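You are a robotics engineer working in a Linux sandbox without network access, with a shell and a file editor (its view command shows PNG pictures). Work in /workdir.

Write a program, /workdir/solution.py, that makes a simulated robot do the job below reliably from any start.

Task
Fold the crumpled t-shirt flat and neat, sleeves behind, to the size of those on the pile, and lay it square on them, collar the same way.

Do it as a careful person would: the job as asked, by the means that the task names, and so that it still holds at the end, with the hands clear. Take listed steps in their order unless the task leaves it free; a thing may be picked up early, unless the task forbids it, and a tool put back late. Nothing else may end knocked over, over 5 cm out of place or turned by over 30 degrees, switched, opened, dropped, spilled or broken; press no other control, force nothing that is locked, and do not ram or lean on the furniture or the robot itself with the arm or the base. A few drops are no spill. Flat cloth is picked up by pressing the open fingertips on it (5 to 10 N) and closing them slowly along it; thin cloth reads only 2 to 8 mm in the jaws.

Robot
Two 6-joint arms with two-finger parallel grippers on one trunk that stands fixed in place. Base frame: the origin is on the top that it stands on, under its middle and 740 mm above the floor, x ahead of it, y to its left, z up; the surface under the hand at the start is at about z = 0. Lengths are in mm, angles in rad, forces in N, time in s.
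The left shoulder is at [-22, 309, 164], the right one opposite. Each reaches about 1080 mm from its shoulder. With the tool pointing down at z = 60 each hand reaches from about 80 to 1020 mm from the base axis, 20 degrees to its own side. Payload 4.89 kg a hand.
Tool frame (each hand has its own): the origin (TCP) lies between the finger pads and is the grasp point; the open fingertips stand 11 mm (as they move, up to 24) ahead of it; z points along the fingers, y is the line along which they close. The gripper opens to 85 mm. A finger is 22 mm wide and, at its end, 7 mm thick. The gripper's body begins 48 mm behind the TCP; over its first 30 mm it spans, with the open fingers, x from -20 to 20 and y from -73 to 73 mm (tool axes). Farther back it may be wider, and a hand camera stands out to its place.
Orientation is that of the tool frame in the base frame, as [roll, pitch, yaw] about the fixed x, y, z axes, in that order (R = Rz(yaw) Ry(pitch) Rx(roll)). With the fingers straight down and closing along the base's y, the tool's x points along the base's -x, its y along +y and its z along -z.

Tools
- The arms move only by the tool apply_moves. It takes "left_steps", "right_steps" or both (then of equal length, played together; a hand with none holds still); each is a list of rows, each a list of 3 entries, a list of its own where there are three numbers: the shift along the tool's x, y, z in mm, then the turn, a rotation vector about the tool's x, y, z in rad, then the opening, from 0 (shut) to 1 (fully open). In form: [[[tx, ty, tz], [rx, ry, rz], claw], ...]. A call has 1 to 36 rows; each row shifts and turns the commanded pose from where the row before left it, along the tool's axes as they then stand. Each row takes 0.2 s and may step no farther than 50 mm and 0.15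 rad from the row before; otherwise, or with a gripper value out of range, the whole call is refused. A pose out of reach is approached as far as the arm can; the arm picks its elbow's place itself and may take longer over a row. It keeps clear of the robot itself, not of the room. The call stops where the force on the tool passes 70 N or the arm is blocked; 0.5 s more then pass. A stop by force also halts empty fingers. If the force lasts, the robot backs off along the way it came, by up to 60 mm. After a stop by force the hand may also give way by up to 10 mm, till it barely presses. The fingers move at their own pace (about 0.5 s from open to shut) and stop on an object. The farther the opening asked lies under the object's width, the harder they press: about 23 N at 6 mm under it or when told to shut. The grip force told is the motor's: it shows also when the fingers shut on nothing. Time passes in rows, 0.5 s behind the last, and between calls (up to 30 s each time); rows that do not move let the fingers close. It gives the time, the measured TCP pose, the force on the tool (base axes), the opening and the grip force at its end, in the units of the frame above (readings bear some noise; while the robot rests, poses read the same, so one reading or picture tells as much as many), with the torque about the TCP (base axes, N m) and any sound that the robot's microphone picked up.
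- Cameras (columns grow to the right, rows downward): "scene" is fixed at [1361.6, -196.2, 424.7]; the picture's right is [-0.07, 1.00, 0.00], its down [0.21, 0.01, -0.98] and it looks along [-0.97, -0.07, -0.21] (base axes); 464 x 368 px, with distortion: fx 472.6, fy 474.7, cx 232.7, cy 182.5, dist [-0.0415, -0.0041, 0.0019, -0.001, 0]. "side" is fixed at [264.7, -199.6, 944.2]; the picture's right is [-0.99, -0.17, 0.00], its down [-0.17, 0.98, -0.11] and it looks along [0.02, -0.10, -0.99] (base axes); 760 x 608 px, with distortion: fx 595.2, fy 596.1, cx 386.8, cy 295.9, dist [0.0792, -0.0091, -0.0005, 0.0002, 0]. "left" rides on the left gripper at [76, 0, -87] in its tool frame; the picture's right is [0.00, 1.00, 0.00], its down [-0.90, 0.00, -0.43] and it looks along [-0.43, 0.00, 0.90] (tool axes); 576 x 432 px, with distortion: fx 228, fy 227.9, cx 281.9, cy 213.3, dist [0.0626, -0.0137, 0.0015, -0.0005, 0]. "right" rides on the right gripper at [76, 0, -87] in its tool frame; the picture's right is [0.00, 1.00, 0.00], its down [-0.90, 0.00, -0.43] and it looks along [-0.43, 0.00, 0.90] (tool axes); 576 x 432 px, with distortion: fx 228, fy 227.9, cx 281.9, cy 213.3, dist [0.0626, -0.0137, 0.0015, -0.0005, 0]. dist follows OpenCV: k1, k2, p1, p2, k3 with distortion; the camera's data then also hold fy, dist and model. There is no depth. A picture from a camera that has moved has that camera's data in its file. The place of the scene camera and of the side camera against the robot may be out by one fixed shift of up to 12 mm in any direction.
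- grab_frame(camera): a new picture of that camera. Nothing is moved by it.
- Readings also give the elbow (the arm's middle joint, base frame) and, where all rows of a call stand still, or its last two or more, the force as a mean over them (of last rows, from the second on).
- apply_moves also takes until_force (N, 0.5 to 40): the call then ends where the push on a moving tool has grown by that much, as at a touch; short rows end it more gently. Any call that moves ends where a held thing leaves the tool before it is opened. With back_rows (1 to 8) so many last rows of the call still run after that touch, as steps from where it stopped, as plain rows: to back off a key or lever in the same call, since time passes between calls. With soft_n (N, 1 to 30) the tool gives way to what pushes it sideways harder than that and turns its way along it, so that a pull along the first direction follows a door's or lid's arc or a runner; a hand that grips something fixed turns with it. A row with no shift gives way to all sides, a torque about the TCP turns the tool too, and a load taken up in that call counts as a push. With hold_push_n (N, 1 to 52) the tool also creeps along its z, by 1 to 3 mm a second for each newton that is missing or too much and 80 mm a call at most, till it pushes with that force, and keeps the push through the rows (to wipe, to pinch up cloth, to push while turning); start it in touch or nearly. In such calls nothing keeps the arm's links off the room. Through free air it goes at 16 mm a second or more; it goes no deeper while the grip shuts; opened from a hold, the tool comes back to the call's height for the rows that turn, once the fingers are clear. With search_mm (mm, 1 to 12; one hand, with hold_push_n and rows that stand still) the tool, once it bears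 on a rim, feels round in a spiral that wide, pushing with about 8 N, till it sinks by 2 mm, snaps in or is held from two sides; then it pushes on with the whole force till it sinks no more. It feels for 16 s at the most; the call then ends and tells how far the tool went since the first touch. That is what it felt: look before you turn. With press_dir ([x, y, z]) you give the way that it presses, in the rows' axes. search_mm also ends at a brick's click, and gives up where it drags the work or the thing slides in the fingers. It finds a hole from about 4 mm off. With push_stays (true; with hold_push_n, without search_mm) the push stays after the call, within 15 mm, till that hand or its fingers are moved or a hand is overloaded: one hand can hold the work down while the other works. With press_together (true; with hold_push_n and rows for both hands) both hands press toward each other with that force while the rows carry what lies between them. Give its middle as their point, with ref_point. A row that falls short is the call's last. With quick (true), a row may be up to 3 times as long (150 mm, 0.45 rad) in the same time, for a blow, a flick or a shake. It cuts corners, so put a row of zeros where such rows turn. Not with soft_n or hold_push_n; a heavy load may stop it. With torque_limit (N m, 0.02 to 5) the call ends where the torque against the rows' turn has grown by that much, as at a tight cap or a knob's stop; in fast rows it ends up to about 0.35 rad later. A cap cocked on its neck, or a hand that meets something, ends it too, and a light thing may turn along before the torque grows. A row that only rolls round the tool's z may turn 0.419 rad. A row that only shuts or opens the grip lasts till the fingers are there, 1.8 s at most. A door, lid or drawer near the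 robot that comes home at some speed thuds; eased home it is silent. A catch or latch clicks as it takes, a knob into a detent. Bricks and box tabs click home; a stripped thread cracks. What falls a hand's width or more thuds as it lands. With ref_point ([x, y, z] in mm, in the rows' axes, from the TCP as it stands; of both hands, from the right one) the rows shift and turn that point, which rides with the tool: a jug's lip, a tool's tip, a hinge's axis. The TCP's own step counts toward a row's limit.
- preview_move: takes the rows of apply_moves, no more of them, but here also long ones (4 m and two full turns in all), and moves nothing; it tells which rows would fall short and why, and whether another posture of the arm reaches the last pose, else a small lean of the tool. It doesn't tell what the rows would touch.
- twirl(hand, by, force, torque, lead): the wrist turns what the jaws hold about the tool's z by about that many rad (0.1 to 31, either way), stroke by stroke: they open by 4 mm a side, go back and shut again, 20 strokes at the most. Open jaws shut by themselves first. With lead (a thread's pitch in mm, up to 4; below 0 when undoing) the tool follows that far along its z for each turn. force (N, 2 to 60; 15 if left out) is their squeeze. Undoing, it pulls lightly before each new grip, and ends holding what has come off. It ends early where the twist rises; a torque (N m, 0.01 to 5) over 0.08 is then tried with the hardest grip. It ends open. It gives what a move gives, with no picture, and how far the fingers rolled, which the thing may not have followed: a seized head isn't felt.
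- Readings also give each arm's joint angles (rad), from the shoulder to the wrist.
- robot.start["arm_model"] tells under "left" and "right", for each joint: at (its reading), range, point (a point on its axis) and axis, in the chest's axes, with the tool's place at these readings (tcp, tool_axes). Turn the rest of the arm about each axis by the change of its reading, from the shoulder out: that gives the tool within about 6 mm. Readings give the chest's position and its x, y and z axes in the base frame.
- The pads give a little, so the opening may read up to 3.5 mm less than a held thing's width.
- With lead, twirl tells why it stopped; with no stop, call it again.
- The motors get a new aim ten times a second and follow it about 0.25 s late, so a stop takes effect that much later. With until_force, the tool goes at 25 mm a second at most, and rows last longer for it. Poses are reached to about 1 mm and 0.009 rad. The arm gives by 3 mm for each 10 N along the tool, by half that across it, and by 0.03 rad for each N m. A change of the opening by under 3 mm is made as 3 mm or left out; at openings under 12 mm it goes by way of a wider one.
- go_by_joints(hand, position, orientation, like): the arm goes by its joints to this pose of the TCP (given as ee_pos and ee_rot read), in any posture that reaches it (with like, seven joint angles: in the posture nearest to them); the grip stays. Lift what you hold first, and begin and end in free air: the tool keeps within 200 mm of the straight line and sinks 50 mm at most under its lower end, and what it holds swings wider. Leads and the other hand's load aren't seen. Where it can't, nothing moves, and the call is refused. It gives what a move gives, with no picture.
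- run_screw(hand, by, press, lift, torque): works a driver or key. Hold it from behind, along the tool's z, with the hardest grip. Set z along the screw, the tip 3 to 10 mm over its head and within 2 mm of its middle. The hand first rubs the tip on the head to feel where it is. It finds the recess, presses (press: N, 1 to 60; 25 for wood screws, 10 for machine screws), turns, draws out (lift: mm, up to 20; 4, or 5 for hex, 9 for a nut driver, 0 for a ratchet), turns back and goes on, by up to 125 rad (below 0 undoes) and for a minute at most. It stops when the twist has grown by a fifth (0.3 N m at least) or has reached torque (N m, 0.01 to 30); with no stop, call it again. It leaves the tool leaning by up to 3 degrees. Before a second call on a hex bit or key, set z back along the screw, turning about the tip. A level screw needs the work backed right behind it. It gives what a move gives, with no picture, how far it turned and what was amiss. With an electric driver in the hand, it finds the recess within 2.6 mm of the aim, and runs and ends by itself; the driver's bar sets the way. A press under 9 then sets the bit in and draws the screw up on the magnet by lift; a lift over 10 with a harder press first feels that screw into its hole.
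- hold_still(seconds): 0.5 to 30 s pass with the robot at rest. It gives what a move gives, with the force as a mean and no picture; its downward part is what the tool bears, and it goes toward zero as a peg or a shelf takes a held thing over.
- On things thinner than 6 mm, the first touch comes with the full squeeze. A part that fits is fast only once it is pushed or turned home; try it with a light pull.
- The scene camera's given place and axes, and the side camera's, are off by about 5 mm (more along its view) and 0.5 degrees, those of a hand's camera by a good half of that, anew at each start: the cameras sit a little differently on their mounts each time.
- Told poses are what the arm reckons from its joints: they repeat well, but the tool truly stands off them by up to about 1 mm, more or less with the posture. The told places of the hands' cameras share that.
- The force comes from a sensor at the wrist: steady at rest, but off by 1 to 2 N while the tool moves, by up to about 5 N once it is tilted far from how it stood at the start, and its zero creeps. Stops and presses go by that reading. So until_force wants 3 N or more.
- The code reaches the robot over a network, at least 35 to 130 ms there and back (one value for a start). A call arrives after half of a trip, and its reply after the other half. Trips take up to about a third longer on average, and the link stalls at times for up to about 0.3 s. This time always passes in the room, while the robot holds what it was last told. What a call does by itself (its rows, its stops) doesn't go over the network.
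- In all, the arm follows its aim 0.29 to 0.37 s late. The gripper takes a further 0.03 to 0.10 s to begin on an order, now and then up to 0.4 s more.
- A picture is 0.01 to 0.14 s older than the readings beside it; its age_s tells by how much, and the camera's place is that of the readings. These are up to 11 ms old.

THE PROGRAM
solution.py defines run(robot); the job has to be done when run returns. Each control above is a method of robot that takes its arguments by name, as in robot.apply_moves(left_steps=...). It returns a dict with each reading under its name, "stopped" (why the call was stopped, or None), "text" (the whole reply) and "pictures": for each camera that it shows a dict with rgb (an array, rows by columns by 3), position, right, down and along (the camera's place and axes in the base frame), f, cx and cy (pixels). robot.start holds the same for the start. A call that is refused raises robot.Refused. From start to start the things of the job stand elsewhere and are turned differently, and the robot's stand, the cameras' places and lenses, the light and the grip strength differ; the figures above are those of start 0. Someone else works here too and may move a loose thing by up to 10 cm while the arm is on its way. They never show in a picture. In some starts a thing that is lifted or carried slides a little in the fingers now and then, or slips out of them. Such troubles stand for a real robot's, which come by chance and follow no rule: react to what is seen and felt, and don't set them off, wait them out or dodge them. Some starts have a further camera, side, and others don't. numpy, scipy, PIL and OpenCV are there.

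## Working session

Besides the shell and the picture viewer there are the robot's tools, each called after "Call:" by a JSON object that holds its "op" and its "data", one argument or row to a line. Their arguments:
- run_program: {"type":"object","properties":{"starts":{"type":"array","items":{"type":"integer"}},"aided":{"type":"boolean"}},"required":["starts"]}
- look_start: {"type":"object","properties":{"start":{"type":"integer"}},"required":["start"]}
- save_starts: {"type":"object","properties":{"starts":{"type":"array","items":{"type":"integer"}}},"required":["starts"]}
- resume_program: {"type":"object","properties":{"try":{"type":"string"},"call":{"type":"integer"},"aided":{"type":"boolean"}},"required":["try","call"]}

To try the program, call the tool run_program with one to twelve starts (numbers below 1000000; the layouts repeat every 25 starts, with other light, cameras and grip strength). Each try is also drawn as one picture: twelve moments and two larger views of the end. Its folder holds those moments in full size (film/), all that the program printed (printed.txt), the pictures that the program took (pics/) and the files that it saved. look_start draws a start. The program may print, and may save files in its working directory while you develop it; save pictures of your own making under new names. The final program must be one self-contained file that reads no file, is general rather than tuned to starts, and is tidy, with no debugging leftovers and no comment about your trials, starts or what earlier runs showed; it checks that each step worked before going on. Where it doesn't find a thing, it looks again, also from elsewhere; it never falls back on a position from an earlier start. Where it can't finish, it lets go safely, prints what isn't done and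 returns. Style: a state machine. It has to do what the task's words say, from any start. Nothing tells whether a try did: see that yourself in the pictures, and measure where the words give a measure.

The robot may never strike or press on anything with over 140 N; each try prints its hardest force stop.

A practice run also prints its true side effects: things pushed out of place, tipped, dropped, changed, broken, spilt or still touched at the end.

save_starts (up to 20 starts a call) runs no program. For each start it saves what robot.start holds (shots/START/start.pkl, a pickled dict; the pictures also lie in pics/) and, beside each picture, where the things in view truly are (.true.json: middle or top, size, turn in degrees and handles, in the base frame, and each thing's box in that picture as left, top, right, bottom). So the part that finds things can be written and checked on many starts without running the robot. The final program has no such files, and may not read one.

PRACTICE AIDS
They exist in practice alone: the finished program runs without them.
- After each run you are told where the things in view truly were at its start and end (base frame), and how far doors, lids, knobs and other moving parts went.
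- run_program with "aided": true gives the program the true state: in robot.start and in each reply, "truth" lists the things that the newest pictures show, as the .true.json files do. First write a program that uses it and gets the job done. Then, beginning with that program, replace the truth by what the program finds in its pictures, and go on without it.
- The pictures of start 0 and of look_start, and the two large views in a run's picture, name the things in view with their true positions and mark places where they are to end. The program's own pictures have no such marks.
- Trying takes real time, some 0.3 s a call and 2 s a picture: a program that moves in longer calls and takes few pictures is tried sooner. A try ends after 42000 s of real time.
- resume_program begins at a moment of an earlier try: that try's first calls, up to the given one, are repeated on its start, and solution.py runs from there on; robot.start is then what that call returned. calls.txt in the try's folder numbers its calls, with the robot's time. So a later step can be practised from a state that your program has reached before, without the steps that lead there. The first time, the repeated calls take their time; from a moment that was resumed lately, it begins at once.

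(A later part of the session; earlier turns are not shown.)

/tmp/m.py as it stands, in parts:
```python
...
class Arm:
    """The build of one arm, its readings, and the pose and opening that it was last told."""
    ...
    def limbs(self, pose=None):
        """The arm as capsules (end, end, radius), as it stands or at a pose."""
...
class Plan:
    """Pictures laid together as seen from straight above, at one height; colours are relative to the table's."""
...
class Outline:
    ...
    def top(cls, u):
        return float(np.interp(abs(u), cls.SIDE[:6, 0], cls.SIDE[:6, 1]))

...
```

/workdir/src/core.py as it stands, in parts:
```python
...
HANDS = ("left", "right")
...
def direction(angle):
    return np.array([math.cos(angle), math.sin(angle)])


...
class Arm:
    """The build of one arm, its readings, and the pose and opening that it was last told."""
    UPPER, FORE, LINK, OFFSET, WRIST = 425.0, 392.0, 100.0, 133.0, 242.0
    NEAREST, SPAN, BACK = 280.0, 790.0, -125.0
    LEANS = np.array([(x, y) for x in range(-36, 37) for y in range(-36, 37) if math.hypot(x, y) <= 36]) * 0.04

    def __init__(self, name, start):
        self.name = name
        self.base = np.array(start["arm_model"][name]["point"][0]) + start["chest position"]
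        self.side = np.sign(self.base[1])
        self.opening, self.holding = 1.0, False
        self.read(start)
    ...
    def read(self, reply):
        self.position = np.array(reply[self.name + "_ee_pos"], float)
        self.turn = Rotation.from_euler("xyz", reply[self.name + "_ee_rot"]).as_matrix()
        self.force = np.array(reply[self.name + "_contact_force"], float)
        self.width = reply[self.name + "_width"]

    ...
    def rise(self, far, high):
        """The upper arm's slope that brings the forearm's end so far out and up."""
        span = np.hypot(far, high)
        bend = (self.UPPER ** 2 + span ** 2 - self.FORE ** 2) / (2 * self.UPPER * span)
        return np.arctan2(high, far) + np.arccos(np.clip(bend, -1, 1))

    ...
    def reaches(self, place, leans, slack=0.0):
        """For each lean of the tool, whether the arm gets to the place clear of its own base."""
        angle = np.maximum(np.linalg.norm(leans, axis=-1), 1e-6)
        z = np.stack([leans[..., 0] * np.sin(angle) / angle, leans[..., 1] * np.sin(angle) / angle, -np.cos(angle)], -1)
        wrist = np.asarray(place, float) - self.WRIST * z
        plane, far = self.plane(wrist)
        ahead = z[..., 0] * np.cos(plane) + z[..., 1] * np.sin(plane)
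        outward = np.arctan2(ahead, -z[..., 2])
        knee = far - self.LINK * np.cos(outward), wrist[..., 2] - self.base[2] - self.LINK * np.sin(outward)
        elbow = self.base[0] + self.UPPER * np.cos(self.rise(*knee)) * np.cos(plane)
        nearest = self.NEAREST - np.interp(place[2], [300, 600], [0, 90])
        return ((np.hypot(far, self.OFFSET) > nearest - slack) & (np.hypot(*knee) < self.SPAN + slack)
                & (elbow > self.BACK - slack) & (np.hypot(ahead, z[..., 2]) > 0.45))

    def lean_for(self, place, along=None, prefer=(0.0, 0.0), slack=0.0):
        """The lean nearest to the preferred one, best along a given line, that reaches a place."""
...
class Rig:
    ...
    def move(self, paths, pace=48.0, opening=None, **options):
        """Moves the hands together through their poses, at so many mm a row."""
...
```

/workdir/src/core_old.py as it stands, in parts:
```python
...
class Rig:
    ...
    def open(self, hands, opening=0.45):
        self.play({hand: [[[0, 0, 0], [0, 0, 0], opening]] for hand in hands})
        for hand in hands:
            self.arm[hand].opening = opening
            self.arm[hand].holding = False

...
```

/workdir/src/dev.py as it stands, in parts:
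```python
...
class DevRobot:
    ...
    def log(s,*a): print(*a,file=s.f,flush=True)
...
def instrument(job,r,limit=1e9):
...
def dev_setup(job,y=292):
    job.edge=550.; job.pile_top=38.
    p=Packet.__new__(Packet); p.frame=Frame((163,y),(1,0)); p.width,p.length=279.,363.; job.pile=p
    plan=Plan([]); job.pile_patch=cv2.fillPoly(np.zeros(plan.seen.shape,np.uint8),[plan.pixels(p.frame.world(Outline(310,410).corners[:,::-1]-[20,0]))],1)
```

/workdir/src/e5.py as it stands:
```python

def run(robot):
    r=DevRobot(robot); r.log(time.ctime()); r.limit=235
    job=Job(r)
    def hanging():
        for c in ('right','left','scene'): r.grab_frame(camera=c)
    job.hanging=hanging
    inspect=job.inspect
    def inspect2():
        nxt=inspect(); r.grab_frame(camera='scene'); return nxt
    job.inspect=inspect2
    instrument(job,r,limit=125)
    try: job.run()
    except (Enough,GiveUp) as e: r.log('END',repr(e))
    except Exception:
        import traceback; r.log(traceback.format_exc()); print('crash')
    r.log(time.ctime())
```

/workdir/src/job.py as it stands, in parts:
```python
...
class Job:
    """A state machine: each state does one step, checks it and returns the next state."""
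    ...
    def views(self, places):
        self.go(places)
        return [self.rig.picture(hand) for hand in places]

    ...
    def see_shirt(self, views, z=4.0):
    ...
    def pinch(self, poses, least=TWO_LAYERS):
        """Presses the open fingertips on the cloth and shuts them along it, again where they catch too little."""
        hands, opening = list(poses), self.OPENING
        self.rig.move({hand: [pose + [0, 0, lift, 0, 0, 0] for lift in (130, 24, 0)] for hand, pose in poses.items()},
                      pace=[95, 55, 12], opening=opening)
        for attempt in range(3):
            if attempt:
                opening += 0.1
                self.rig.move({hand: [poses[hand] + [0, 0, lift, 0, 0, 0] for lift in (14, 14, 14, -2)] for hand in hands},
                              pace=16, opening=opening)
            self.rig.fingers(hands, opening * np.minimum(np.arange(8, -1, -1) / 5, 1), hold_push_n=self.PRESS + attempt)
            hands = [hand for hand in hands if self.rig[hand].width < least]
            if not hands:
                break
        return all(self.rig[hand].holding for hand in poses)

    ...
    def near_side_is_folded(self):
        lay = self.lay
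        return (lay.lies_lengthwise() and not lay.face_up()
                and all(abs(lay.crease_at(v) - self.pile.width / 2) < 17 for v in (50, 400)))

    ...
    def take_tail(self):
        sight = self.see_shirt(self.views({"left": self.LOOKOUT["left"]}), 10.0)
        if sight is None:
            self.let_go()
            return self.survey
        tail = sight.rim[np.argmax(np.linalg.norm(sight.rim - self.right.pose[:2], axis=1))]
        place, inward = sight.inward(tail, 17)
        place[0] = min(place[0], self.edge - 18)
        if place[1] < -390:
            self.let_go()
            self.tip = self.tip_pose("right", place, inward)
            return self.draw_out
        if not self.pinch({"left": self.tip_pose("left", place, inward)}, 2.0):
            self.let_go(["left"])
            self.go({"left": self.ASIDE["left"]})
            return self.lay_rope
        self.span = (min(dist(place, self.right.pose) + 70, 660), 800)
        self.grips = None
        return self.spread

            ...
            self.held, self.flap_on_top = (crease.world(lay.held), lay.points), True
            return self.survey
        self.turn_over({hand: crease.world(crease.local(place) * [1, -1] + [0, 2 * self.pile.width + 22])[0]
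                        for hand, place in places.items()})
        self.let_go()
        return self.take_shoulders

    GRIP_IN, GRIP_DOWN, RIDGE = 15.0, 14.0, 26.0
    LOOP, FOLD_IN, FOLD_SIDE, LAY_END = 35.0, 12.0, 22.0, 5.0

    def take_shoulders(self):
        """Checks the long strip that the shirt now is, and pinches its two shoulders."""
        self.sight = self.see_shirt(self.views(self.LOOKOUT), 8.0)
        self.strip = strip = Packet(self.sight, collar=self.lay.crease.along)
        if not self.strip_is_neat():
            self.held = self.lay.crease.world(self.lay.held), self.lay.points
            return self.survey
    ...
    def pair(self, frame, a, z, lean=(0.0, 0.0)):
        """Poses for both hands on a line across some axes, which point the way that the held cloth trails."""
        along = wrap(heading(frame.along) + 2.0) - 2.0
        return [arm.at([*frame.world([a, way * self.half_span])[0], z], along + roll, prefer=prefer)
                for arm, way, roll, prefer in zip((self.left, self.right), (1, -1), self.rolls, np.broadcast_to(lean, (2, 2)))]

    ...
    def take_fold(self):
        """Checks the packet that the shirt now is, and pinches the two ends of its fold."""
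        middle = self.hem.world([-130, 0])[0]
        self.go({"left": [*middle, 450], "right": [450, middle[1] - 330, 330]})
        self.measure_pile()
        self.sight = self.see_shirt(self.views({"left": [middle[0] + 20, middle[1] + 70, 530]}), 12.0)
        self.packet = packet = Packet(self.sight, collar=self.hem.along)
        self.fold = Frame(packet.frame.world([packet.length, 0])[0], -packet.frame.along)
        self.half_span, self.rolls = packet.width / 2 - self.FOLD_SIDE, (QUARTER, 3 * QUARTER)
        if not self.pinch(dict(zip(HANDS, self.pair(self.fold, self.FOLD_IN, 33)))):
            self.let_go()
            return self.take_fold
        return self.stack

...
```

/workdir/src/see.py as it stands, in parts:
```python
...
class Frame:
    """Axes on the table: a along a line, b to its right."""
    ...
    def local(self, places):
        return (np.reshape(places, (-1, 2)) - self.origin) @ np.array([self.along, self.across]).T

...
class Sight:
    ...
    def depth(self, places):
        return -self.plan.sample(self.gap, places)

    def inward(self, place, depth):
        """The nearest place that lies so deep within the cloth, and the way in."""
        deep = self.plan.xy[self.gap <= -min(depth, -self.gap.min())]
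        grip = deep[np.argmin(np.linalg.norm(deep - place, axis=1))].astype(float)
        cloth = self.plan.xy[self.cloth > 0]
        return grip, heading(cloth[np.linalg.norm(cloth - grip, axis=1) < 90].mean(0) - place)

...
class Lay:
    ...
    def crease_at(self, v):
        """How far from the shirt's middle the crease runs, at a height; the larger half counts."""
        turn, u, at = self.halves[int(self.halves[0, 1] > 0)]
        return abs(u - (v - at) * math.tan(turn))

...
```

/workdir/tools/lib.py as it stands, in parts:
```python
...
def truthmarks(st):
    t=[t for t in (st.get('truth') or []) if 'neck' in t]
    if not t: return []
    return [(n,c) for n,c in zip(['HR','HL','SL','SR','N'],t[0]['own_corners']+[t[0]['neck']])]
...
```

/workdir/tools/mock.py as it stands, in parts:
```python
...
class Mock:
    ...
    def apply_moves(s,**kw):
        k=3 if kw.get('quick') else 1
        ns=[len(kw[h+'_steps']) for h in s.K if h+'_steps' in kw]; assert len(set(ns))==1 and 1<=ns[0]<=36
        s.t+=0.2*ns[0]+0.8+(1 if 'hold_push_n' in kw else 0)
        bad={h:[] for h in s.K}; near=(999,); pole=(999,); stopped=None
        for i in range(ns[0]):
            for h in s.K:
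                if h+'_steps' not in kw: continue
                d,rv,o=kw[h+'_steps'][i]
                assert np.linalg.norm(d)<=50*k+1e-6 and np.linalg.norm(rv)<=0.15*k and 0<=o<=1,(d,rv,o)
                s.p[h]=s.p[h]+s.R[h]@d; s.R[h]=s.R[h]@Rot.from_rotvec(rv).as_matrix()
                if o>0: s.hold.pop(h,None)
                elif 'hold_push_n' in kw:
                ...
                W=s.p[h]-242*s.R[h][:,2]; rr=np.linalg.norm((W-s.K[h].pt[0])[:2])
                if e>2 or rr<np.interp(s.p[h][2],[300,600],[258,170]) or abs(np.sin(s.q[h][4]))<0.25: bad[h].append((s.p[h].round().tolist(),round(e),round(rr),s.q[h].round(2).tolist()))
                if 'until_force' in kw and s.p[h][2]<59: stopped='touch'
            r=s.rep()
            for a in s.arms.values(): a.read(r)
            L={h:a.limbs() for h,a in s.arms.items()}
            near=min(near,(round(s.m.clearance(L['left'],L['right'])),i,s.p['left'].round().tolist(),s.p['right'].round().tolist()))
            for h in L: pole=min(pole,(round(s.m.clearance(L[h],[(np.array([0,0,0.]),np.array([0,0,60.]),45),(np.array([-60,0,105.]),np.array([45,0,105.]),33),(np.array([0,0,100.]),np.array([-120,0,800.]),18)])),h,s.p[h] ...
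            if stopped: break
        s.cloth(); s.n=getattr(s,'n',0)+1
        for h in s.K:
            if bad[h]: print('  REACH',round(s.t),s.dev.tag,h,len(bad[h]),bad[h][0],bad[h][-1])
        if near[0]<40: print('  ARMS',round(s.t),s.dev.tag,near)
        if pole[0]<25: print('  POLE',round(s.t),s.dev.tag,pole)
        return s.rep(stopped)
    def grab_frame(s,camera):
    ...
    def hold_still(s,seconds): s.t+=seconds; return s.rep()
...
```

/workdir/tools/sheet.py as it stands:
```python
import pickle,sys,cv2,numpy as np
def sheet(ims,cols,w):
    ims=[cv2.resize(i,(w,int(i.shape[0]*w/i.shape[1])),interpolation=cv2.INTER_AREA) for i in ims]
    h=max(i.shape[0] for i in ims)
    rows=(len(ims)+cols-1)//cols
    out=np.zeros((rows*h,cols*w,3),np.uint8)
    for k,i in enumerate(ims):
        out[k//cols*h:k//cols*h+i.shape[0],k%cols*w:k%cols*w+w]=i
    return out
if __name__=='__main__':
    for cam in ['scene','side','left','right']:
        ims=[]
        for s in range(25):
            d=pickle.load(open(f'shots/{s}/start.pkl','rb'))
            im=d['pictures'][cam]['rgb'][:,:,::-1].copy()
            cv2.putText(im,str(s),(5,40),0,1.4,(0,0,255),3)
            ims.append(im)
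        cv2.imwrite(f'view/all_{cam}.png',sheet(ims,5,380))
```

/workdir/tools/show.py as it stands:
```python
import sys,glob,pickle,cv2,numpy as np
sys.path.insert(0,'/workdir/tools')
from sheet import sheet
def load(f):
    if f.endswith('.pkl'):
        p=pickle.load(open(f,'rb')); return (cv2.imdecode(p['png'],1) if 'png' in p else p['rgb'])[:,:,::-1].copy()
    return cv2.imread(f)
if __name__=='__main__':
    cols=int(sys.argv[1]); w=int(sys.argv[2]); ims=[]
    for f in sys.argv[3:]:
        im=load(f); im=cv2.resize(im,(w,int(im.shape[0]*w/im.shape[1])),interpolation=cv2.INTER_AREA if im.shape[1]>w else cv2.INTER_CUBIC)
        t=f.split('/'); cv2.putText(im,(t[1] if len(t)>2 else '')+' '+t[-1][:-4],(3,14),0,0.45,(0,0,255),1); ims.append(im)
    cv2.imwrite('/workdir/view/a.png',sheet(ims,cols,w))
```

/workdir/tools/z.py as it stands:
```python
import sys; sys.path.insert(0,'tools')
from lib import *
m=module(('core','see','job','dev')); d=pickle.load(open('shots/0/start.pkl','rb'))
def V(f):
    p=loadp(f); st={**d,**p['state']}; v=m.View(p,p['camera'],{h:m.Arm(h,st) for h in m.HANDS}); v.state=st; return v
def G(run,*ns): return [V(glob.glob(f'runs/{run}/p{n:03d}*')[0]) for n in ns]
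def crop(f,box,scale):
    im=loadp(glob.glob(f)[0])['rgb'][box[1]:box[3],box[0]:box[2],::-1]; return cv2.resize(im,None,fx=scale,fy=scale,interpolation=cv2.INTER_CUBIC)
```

```bash
cd /workdir; cut -c1-260 runs/014_start12/log.txt; python3 tools/show.py 2 900 runs/014_start12/v0*.jpg
```

```text
Tue Dec 29 04:59:03 2026
-- survey at call 0
#1 pic 1 left survey ([[530, -415, 5], [295, -743, 2], [513, -555, 11], [179, -40, 22], [400, -207, 2]], 0.53)
#2 pic 2 right survey ([[530, -415, 5], [295, -743, 2], [513, -555, 11], [179, -40, 22], [400, -207, 2]], 0.53)
   halves [[0.92, 72.0, 312.0], [0.89, 46.0, 290.0]]
   1 t=51.7 survey>take_side mis 0.25 lw False up True cr 339 382
-- take_side at call 2
#3 [   28] t=55.9 take_side n=13  L[449 -332 30] w35.6 F[0.0 -0.1 0.4] R[275 -745 30] w35.6 F[0.2 0.9 0.1] 
#4 [  234] t=64.0 take_side n=9 push L[449 -332 27] w5.3 F[-0.4 -1.4 7.1] R[275 -745 28] w6.8 F[0.1 0.7 7.4] 
-- spread at call 4
#5 [  286] t=67.0 spread n=10  L[606 -40 565] w3.3 F[-0.1 -2.0 -1.7] R[604 -622 568] w2.4 F[-0.3 0.9 -1.0] 
#6 [  300] t=67.9 spread n=1  L[605 -16 566] w3.3 F[-0.3 -2.4 -1.2] R[604 -646 568] w2.4 F[0.4 0.8 -0.8] 
#7 [  387] t=73.4 spread n=19  L[124 -50 34] w3.3 F[1.1 -0.1 1.6] R[134 -675 35] w2.4 F[-0.9 1.9 -0.9] 
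#8 [  441] t=76.2 spread n=6  L[124 -50 34] w3.3 F[1.2 -0.1 1.8] R[233 -660 37] w2.4 F[-0.7 2.2 -0.4] 
#9 [  458] t=77.4 spread n=1  L[124 -50 34] w35.2 F[0.3 -0.4 -0.2] R[233 -660 37] w35.2 F[-1.0 2.2 -1.0] 
-- survey at call 9
#10 [  485] t=80.5 survey n=11  L[300 -80 556] w35.2 F[0.2 0.1 -0.2] R[329 -582 558] w35.2 F[0.1 0.5 -0.4] 
#11 pic 3 left survey ([[556, -602, 3], [209, -676, 19], [314, -162, 9], [569, -80, -45], [230, -3, 2]], 0.75)
#12 pic 4 right survey ([[556, -602, 3], [209, -676, 19], [314, -162, 9], [569, -80, -45], [230, -3, 2]], 0.75)
   halves [[-0.08, 151.0, 350.0], [-0.08, 151.0, 350.0]]
   2 t=80.5 survey>fold_far_side mis 0.16 lw True up False cr 127 175
-- fold_far_side at call 12
#13 [  501] t=84.0 fold_far_side n=10  L[521 -70 26] w35.2 F[0.1 0.0 0.9] R[519 -582 28] w35.2 F[-0.1 0.2 0.2] 
#14 [  577] t=87.1 fold_far_side n=9 push L[521 -71 26] w2.9 F[-1.3 0.8 7.0] R[520 -582 27] w2.9 F[0.4 0.4 6.5] 
#15 [  678] t=90.3 fold_far_side n=12  L[288 -97 36] w2.4 F[0.1 -1.6 0.2] R[395 -595 35] w2.4 F[0.7 -1.1 1.8] 
#16 [  712] t=91.4 fold_far_side n=1  L[288 -97 35] w35.6 F[0.0 -1.0 -0.1] R[395 -595 35] w35.2 F[0.8 -1.4 1.5] 
-- take_shoulders at call 16
#17 [  746] t=95.0 take_shoulders n=9  L[301 -81 557] w35.6 F[-0.3 -0.2 -0.5] R[331 -583 557] w35.2 F[0.1 0.9 -0.2] 
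#18 pic 5 left take_shoulders ([[427, -617, 28], [228, -675, 20], [321, -165, 8], [368, -70, 13], [238, -4, 2]], 0.55)
#19 pic 6 right take_shoulders ([[427, -617, 28], [228, -675, 20], [321, -165, 8], [368, -70, 13], [238, -4, 2]], 0.55)
#20 [  774] t=99.2 take_shoulders n=16  L[126 -56 28] w35.6 F[-0.2 -0.1 1.3] R[382 -21 30] w35.6 F[0.6 0.1 0.1] 
#21 [ 1014] t=107.4 take_shoulders n=9 push L[126 -56 28] w6.8 F[0.9 -0.5 7.2] R[383 -21 29] w5.9 F[-0.1 -0.6 7.4] 
   3 t=107.4 take_shoulders>fold_across w 288 l 668 bulge 15 mis 5.2
-- fold_across at call 21
#22 [ 1103] t=112.1 fold_across n=19  L[257 138 343] w4.0 F[0.3 -0.3 -0.2] R[523 135 344] w2.0 F[-0.2 0.6 -0.6] 
#23 pic 7 left fold_across ([[445, -175, 28], [245, -201, 20], [292, 45, 148], [546, 112, 169], [373, 166, 326]], 0.31)
#24 pic 8 right fold_across ([[445, -175, 28], [245, -201, 20], [275, 36, 151], [546, 109, 168], [373, 165, 328]], 0.31)
#25 [ 1197] t=116.1 fold_across n=15  L[216 -221 35] w4.0 F[0.0 0.3 2.9] R[481 -251 34] w2.0 F[-2.4 0.7 2.1] 
#26 pic 9 right fold_across ([[444, -175, 11], [248, -201, 5], [220, -173, 15], [464, -191, 2], [334, -216, 38]], 0.27)
#27 pic 10 left fold_across ([[444, -175, 11], [248, -201, 5], [220, -173, 15], [464, -191, 2], [334, -216, 38]], 0.27)
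#28 pic 11 scene fold_across ([[444, -175, 11], [248, -201, 5], [220, -173, 15], [464, -191, 2], [334, -215, 38]], 0.27)
#29 [ 1237] t=117.5 fold_across n=1  L[216 -221 35] w36.1 F[0.1 -0.3 0.8] R[481 -251 34] w36.1 F[-1.4 0.2 0.4] 
   4 t=117.5 fold_across>take_fold hem [ 353. -198.] -96.3
-- take_fold at call 29
#30 [ 1298] t=121.7 take_fold n=16  L[367 -69 448] w36.1 F[0.3 -0.2 -0.5] R[449 -401 326] w36.1 F[0.1 0.5 -0.1] 
#31 [ 1302] t=123.4 take_fold n=5  L[397 263 128] w36.1 F[0.1 -0.2 0.1] R[450 -401 326] w36.1 F[0.1 0.4 -0.6] 
#32 [ 1306] t=125.3 take_fold n=6  L[377 272 527] w36.1 F[-0.2 0.2 -0.5] R[450 -401 326] w36.1 F[-0.2 0.3 -0.7] 
#33 pic 12 left take_fold ([[442, -172, 12], [253, -196, 10], [224, -167, 18], [462, -188, 3], [330, -278, 2]], 0.3)
#34 [ 1310] t=127.1 take_fold n=3  L[388 1 527] w36.1 F[-0.3 0.3 -0.4] R[449 -401 326] w36.1 F[0.1 0.3 -0.2] 
#35 pic 13 left take_fold ([[442, -172, 12], [253, -196, 10], [224, -167, 18], [462, -188, 3], [330, -278, 2]], 0.3)
#36 [ 1335] t=131.2 take_fold n=16  L[242 80 33] w36.3 F[-0.5 0.5 7.0] R[485 64 34] w36.3 F[-0.4 -1.0 6.6] 
#37 [ 1571] t=139.4 take_fold n=9 push L[242 79 30] w1.5 F[0.3 0.1 6.7] R[486 64 36] w7.7 F[-0.2 0.9 7.2] 
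#38 [ 1631] t=141.1 take_fold n=5  L[242 80 30] w44.0 F[0.1 0.5 2.7] R[486 64 36] w7.7 F[-0.4 1.1 7.3] 
#39 [ 1709] t=144.0 take_fold n=9 push L[242 79 29] w2.0 F[0.5 -0.5 8.5] R[486 64 36] w7.7 F[-0.4 1.1 6.9] 
#40 [ 1760] t=145.8 take_fold n=5  L[242 79 29] w52.8 F[-0.4 0.1 2.4] R[486 64 36] w7.7 F[-0.5 1.0 7.1] 
#41 [ 1862] t=149.4 take_fold n=9 push L[242 79 29] w2.0 F[0.2 -0.5 8.6] R[486 64 36] w7.7 F[-0.4 1.4 7.2] 
   5 t=149.4 take_fold>stack w 287 l 369 bulge 12 mis 6.1
   pile [[343. 298.]] 0.5 281 365 top 38.0 edge 550.0
-- stack at call 41
#42 [ 1939] t=152.2 stack n=27  L[247 186 311] w2.0 F[0.1 -0.4 -0.7] R[471 103 314] w6.8 F[0.6 0.2 -0.9] STOP stopped in row 11 (left hand): the arm was blocked (upper arm on something outside); the c
     text: the left upper arm leant on something, up to 25 N
-- recover at call 42
Tue Dec 29 05:31:22 2026
```

View /workdir/view/a.png

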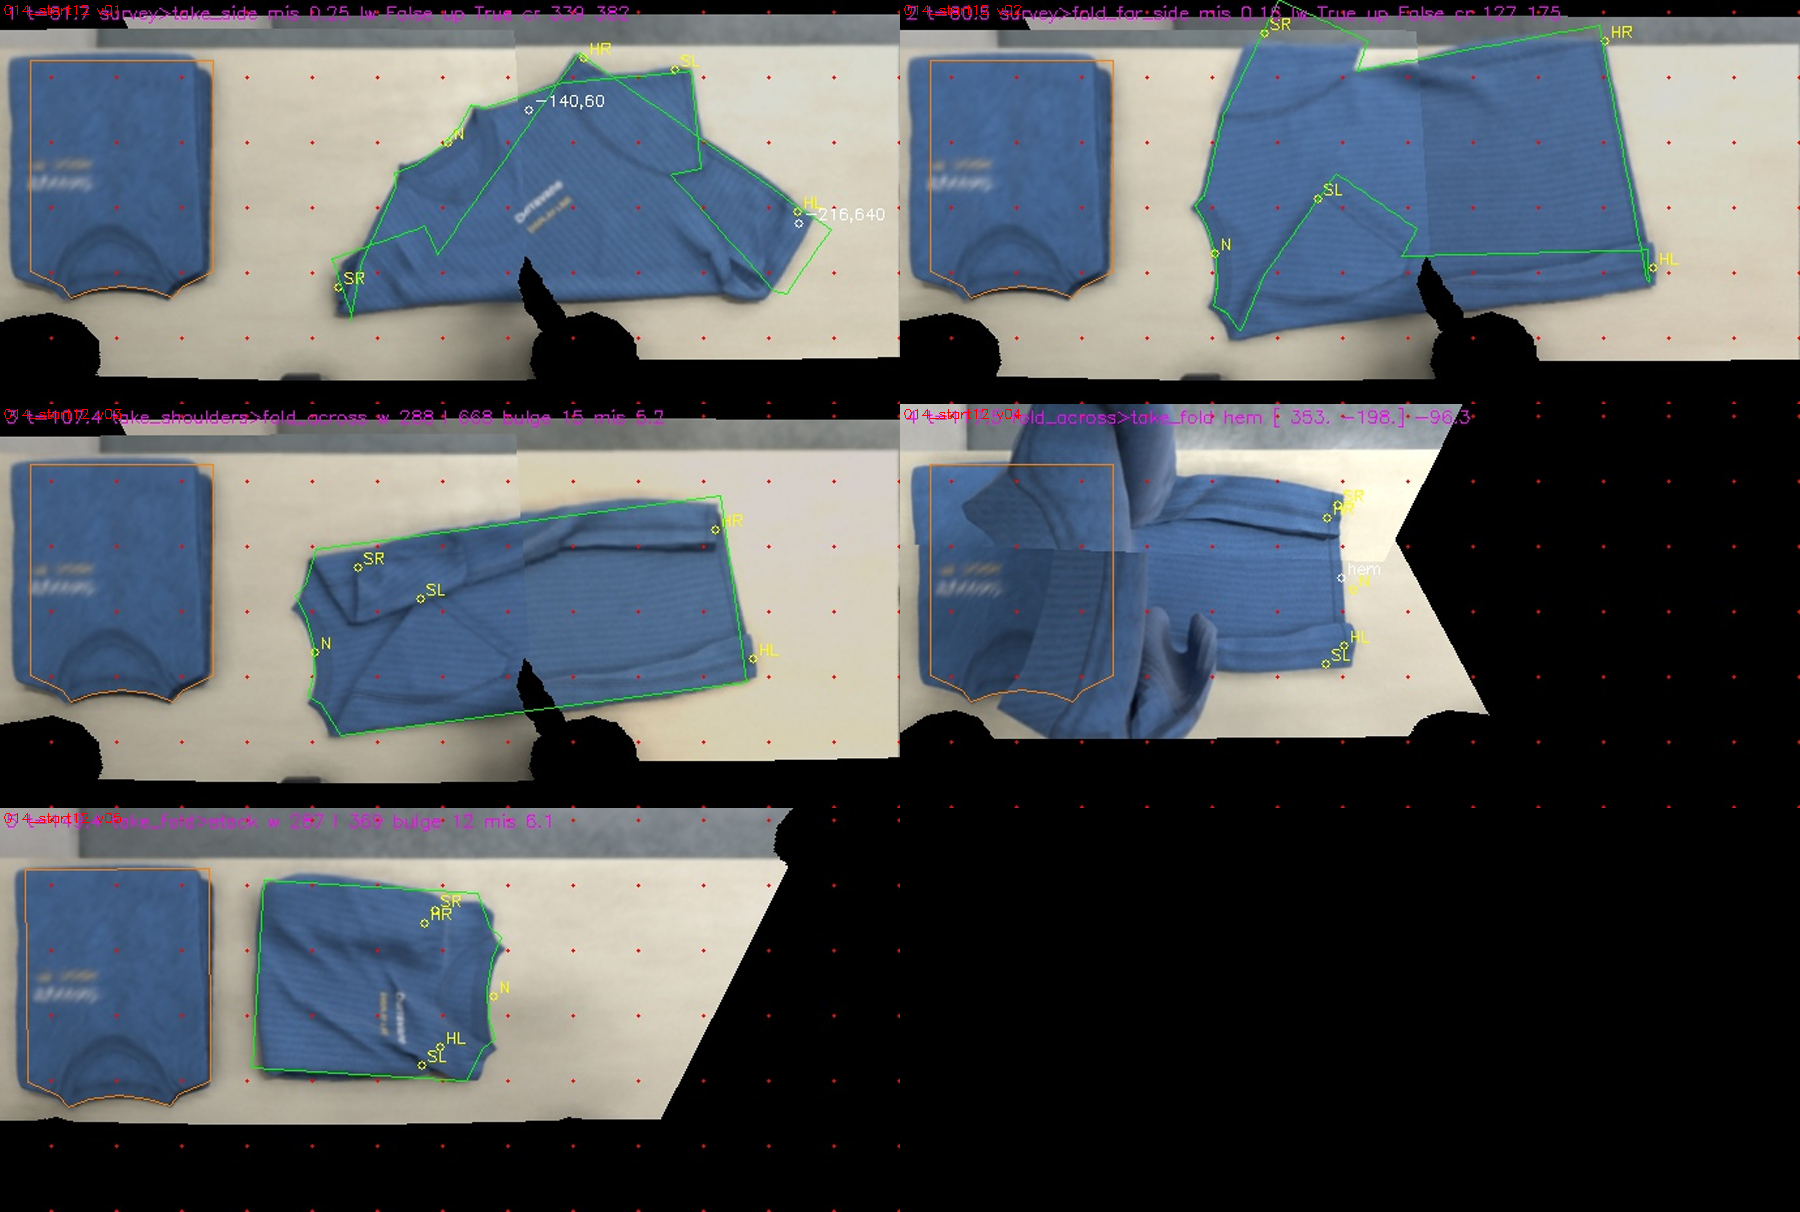

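```bash
cd /workdir; cat > tools/t15.py <<'E'
from z import *
r='014_start12'
v=G(r,13); a=top(m.Plan(v,14),truthmarks(v[0].state)+[('L',(242,79)),('R',(486,64))],3.2,box=(150,560,-330,140))
v=G(r,5,6); b=top(m.Plan(v,6),truthmarks(v[0].state)+[('L',(126,-56)),('R',(382,-21))],2.6,box=(60,560,-740,60))
v=G(r,3,4); c=top(m.Plan(v,6),truthmarks(v[0].state)+[('L',(521,-70)),('R',(519,-582))],2.2,box=(60,600,-740,60))
ims=[a,b,c]+[crop(f'runs/{r}/p{n:03d}*',(0,0,576,432),1.1) for n in (7,8,9,10)]+[cv2.imread(sorted(glob.glob(f'runs/{r}/film/*'))[-1])]
cv2.imwrite('view/a.png',np.vstack([sheet(ims[:2],2,900),sheet(ims[2:],3,600)]))
for h,p in (('left',[247,186,311,-0.2,0,0]),):
    A=m.Arm(h,d); print([round(min(a[0],b[0])-r) for a,b,r in A.limbs(np.array(p,float))], [np.round(l[0]) for l in A.limbs(np.array(p,float))][3])
E
python3 tools/t15.py; grep -n -B3 -A3 "leant" runs/008_start3/log.txt | cut -c1-220 | head -30
```

```text
[-18, -77, -260, -279, -195, 104, 86, 195, 143, 206, 189] [-211.  366.  526.]
15-   1 t=12.9 survey>draw_out
16--- draw_out at call 10
17-#11 [   72] t=16.2 draw_out n=7  L[361 79 489] w85.1 F[-0.1 0.1 -0.2] R[288 -324 428] w85.1 F[0.0 0.4 0.4] STOP stopped in row 6 (right hand): the arm was blocked; the commanded pose is now the measured
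18:     text: the right forearm leant on something, up to 187 N | hardest press of base, trunk or arm so far: 43 N
19--- recover at call 11
20-#12 [   77] t=17.6 recover n=1  L[361 78 489] w36.1 F[-0.1 0.2 -0.2] R[288 -324 428] w36.1 F[-0.2 0.4 0.1] 
21-     text: hardest press of base, trunk or arm so far: 43 N
```

View /workdir/view/a.png

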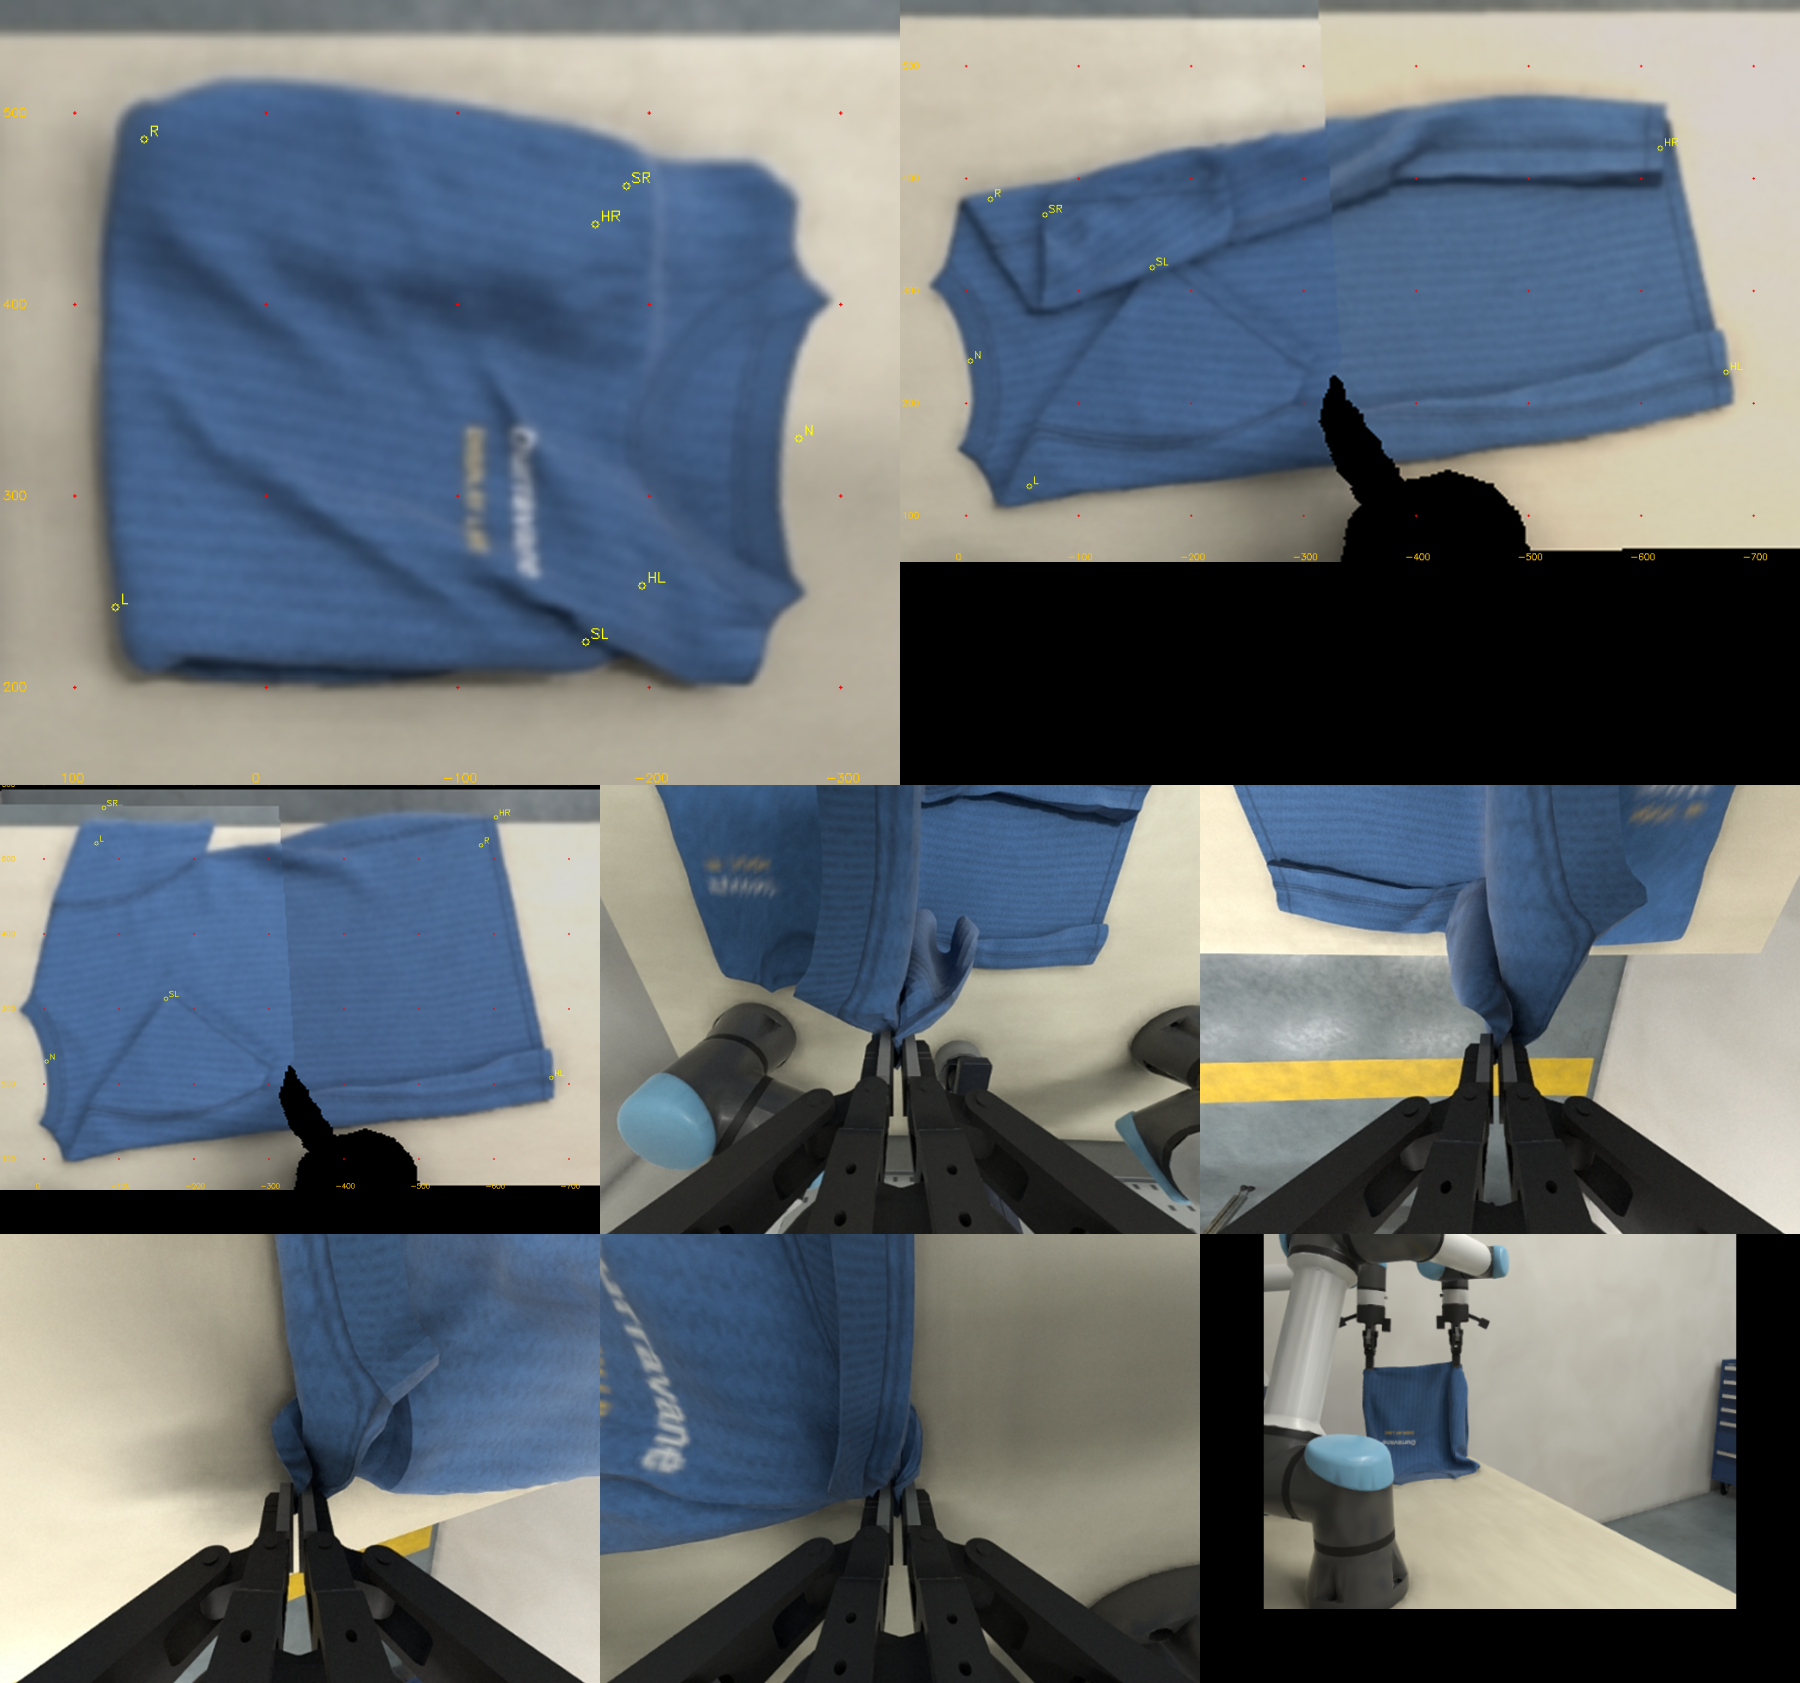

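```bash
cd /workdir; python3 - <<'E'
s=open('src/core.py').read()
s=s.replace("NEAREST, SPAN, BACK = 280.0, 790.0, -125.0","NEAREST, SPAN, BACK = 280.0, 790.0, -160.0")
s=s.replace("""        elbow = self.base[0] + self.UPPER * np.cos(self.rise(*knee)) * np.cos(plane)
""","""        elbow = self.base[0] + self.UPPER * np.cos(self.rise(*knee)) * np.cos(plane) + 163 * np.minimum(self.side * np.sin(plane), 0)
""")
open('src/core.py','w').write(s)
s=open('src/job.py').read()
s=s.replace("""                opening += 0.1
                self.rig.move({hand: [poses[hand] + [0, 0, lift, 0, 0, 0] for lift in (14, 14, 14, -2)] for hand in hands},
                              pace=16, opening=opening)
""","""                opening += 0.06
                paths = {}
                for hand in hands:
                    pose = self.rig[hand].pose
                    deeper = np.r_[self.sight.inward(pose[:2], self.sight.depth(pose[:2])[0] + 6)[0], pose[2:]]
                    paths[hand] = [place + [0, 0, lift, 0, 0, 0] for place, lift in ((pose, 1), (pose, 2), (pose, 25), (deeper, 25), (deeper, 3))]
                self.rig.move(paths, pace=25, opening=opening)
""")
s=s.replace("""        if not self.pinch(dict(zip(HANDS, self.pair(self.fold, self.FOLD_IN, 33)))):""","""        a, b = self.fold.local(self.sight.rim).T
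        ends = [np.median(a[(a < 60) & (np.abs(b - way * (self.half_span - 10)) < 12)]) for way in (1, -1)]
        poses = [self.pair(self.fold, end + self.FOLD_IN, 36)[k] for k, end in enumerate(ends)]
        if not self.pinch(dict(zip(HANDS, poses))):""")
s=s.replace("35.0, 12.0, 22.0, 5.0","35.0, 16.0, 22.0, 5.0")
s=s.replace("""        sight = self.see_shirt(self.views({"left": self.LOOKOUT["left"]}), 10.0)""","""        self.sight = sight = self.see_shirt(self.views({"left": self.LOOKOUT["left"]}), 10.0)""")
s=s.replace("all(abs(lay.crease_at(v) - self.pile.width / 2) < 17 for v in (50, 400)))","all(abs(lay.crease_at(v) - self.pile.width / 2) < most for v, most in ((50, 17), (640, 50))))")
open('src/job.py','w').write(s)
s=open('tools/mock.py').read()
s=s.replace("near=(999,); pole=(999,);","near=(999,); pole=(999,); back=(999,);")
s=s.replace("            if stopped: break","            for h in L: back=min(back,(round(min(min(a[0],b[0])-r for a,b,r in L[h])),h,s.p[h].round().tolist()))\n            if stopped: break")
s=s.replace("        if pole[0]<25:","        if back[0]<-238: print('  BACK',round(s.t),s.dev.tag,back)\n        if pole[0]<25:")
open('tools/mock.py','w').write(s)
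E
cat > tools/t16.py <<'E'
from z import *
for h,p in (('left',[247,186,311,-0.2,0,0]),('right',[288,-324,428,0,0,0])):
    A=m.Arm(h,d); print([round(min(a[0],b[0])-r) for a,b,r in A.limbs(np.array(p,float))], A.reaches(p[:3],np.zeros(2)),A.lean_for(p[:3]))
E
python3 tools/t16.py; cat src/core.py src/see.py src/job.py src/dev.py src/e5.py > solution.py; python3 tools/mock.py 12 9 3 0 1 2 | grep -v POLE; cat runs/014_start12/calls.txt | tail -12
```

```text
[-18, -77, -260, -279, -195, 104, 86, 195, 143, 206, 189] False [-0.16  0.16]
[-18, -8, -222, -252, -234, 113, 118, 236, 182, 256, 230] False [-0.12  0.  ]
start 12 sim time 134
  ARMS 104 take_shoulders (36, 10, [131.0, -79.0, 193.0], [359.0, -94.0, 193.0])
  ARMS 108 take_shoulders (36, 0, [116.0, -79.0, 30.0], [361.0, -50.0, 30.0])
  ARMS 112 fold_across (36, 0, [115.0, -71.0, 63.0], [360.0, -42.0, 63.0])
  ARMS 117 fold_across (20, 18, [269.0, -304.0, 37.0], [525.0, -301.0, 37.0])
  ARMS 118 fold_across (20, 0, [269.0, -304.0, 37.0], [525.0, -301.0, 37.0])
  ARMS 123 take_fold (26, 0, [269.0, -304.0, 85.0], [525.0, -301.0, 85.0])
  ARMS 132 take_fold (35, 10, [292.0, 5.0, 196.0], [504.0, -27.0, 180.0])
  ARMS 135 take_fold (35, 0, [281.0, 6.0, 36.0], [509.0, 8.0, 36.0])
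  ARMS 142 stack (36, 0, [281.0, 12.0, 61.0], [509.0, 15.0, 61.0])
start 9 sim time 152
  BACK 12 draw_out (-242, 'right', [252.0, -247.0, 411.0])
  ARMS 101 take_shoulders (37, 10, [131.0, -79.0, 193.0], [360.0, -96.0, 193.0])
  ARMS 104 take_shoulders (37, 0, [115.0, -79.0, 30.0], [363.0, -51.0, 30.0])
  ARMS 109 fold_across (37, 0, [114.0, -71.0, 63.0], [362.0, -43.0, 63.0])
start 3 sim time 148
  ARMS 103 take_shoulders (39, 10, [130.0, -79.0, 193.0], [362.0, -93.0, 193.0])
  ARMS 111 fold_across (39, 2, [112.0, -54.0, 130.0], [362.0, -24.0, 130.0])
  ARMS 121 take_fold (36, 1, [266.0, -255.0, 85.0], [514.0, -269.0, 142.0])
start 0 sim time 151
  ARMS 105 take_shoulders (39, 10, [130.0, -79.0, 193.0], [362.0, -93.0, 193.0])
  ARMS 123 take_fold (36, 1, [266.0, -255.0, 85.0], [514.0, -269.0, 143.0])
start 1 sim time 152
  BACK 12 draw_out (-241, 'right', [239.0, -199.0, 374.0])
  ARMS 121 take_fold (37, 1, [265.0, -255.0, 85.0], [515.0, -269.0, 143.0])
start 2 sim time 151
55 123.4 s apply_moves
56 125.3 s apply_moves
57 125.4 s grab_frame
58 127.1 s apply_moves
59 127.2 s grab_frame
60 131.2 s apply_moves
61 139.4 s apply_moves
62 141.1 s apply_moves
63 144.0 s apply_moves
64 145.8 s apply_moves
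65 149.4 s apply_moves
66 152.2 s apply_moves
```

```bash
cd /workdir; python3 - <<'E'
s=open('src/core.py').read()
s=s.replace("+ 163 * np.minimum(self.side * np.sin(plane), 0)","+ np.minimum(163 * self.side * np.sin(plane), -25)")
open('src/core.py','w').write(s)
E
cat > src/e9.py <<'E'

def run(robot):
    r=DevRobot(robot); r.log(time.ctime()); r.limit=190
    job=Job(r); dev_setup(job,298); rig=job.rig
    for a in rig.arm.values(): a.opening=0.42
    job.hem=Frame((353,-198),direction(math.radians(-96.3)))
    go=job.go; skip=[1,1]
    def go1(*a,**k):
        if skip: skip.pop()
        else: go(*a,**k)
    job.go=go1
    job.measure_pile=lambda: True
    def hanging():
        for c in ('right','left','scene'): r.grab_frame(camera=c)
    job.hanging=hanging
    inspect=job.inspect
    def inspect2():
        inspect(); r.grab_frame(camera='scene'); r.grab_frame(camera='right'); r.hold_still(seconds=3); r.grab_frame(camera='left')
    job.inspect=inspect2
    job.recover=lambda: None
    instrument(job,r,limit=62)
    try: job.run(job.take_fold)
    except (Enough,GiveUp) as e: r.log('END',repr(e))
    except Exception:
        import traceback; r.log(traceback.format_exc()); print('crash')
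    r.log(time.ctime())
E
cat src/core.py src/see.py src/job.py src/dev.py src/e5.py > solution.py; python3 tools/mock.py 12 2 | grep -v "POLE\|ARMS"; tail -22 /tmp/mock12/log.txt | cut -c1-150; cat src/core.py src/see.py src/job.py src/dev.py src/e9.py > solution.py
cat > tools/t16.py <<'E'
from z import *
v=G('014_start12',13); job=m.Job(type('R',(),{'start':v[0].state})); m.dev_setup(job,298)
job.hem=m.Frame((353,-198),m.direction(np.radians(-96.3))); job.go=lambda *a,**k:0; job.measure_pile=lambda:1; job.views=lambda p:v
job.pinch=lambda p:print(p) or 1
job.take_fold()
E
python3 tools/t16.py
```

```text
start 12 sim time 134
  BACK 12 draw_out (-241, 'right', [239.0, -199.0, 374.0])
start 2 sim time 151
#60 [    4] t=110.2 take_fold n=3  L[414 40 530] w35.7 F[0.0 0.0 0.0] R[450 -360 330] w35.7 F[0.0 0.0 0.0] 
#61 pic 19 left take_fold ([[444, -186, 5], [346, -187, 5], [475, -127, 5], [315, -128, 5], [396, -296, 5]], 0.3)
#62 [    4] t=114.2 take_fold n=16  L[280 56 36] w35.7 F[0.0 0.0 0.0] R[509 60 36] w35.7 F[0.0 0.0 0.0] 
#63 [    4] t=117.8 take_fold n=9 push L[280 56 36] w3.0 F[3.7 0.1 -0.0] R[509 60 36] w3.0 F[-3.7 -0.1 0.0] 
   7 t=117.8 take_fold>stack w 274 l 378 bulge 2 mis 1.0
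   pile [[342. 294.]] -0.0 298 392 top 39.0 edge 553.0
-- stack at call 63
#64 [    4] t=124.2 stack n=28  L[171 412 486] w3.0 F[-0.0 -4.6 -0.0] R[171 176 486] w3.0 F[0.0 4.6 0.0] 
#65 pic 20 right stack ([[-96, 245, 5], [-96, 343, 5], [-30, 214, 5], [-30, 374, 5], [-198, 295, 5]], 0.3)
#66 pic 21 left stack ([[-96, 245, 5], [-96, 343, 5], [-30, 214, 5], [-30, 374, 5], [-198, 295, 5]], 0.3)
#67 pic 22 scene stack ([[-96, 245, 5], [-96, 343, 5], [-30, 214, 5], [-30, 374, 5], [-198, 295, 5]], 0.3)
#68 [    5] t=129.2 stack n=21  L[543 412 81] w3.0 F[-0.0 -4.6 -0.0] R[543 176 81] w3.0 F[0.0 4.6 0.0] 
#69 pic 23 right stack ([[276, 245, 5], [276, 343, 5], [342, 214, 5], [342, 374, 5], [174, 294, 5]], 0.3)
#70 pic 24 left stack ([[276, 245, 5], [276, 343, 5], [342, 214, 5], [342, 374, 5], [174, 294, 5]], 0.3)
#71 pic 25 scene stack ([[276, 245, 5], [276, 343, 5], [342, 214, 5], [342, 374, 5], [174, 294, 5]], 0.3)
#72 [    5] t=130.2 stack n=1  L[543 412 81] w35.7 F[0.0 0.0 0.0] R[543 176 81] w35.7 F[0.0 0.0 0.0] 
#73 [    5] t=131.6 stack n=3  L[578 412 139] w35.7 F[0.0 0.0 0.0] R[578 176 139] w35.7 F[0.0 0.0 0.0] 
-- inspect at call 73
#74 [    5] t=134.2 inspect n=9  L[362 274 530] w35.7 F[0.0 0.0 0.0] R[470 -150 330] w35.7 F[0.0 0.0 0.0] 
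#75 pic 26 left inspect ([[276, 245, 5], [276, 343, 5], [342, 214, 5], [342, 374, 5], [174, 294, 5]], 0.3)
#76 pic 27 scene inspect ([[276, 245, 5], [276, 343, 5], [342, 214, 5], [342, 374, 5], [174, 294, 5]], 0.3)
Tue Dec 29 05:36:08 2026
{'left': array([ 2.41008356e+02,  6.06518732e+01,  3.60000000e+01, -6.20316855e-02,
        0.00000000e+00,  0.00000000e+00]), 'right': array([484.71409997,  59.36581104,  36.        ,   3.07956097,
         0.        ,   0.        ])}
```

Call:
{"op": "resume_program", "data": {
  "try": "014_start12",
  "call": 59,
  "aided": true
}}

```text
start 12: the program ran to its end; ended at 160 s after 19 calls; force stops 0; side effects: none; picture: runs/015_start12/film.png
truly, at the start (base frame, mm): blue work t-shirt middle [338.0, -174.0, 16.0], its own corners (two of the hem, then the upper outer ends) [[384.0, -154.0, 36.0], [284.0, -84.0, 38.0], [278.0, -179.0, 35.0], [417.0, -192.0, 43.0]], the middle of its top edge [256.0, -280.0, 35.0], 30% lying open
truly, at the end (base frame, mm): blue work t-shirt middle [365.0, 301.0, 50.0], its own corners (two of the hem, then the upper outer ends) [[265.0, 179.0, 54.0], [274.0, 451.0, 5.0], [278.0, 437.0, 47.0], [243.0, 205.0, 40.0]], the middle of its top edge [164.0, 326.0, 41.0], 36% lying open
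```

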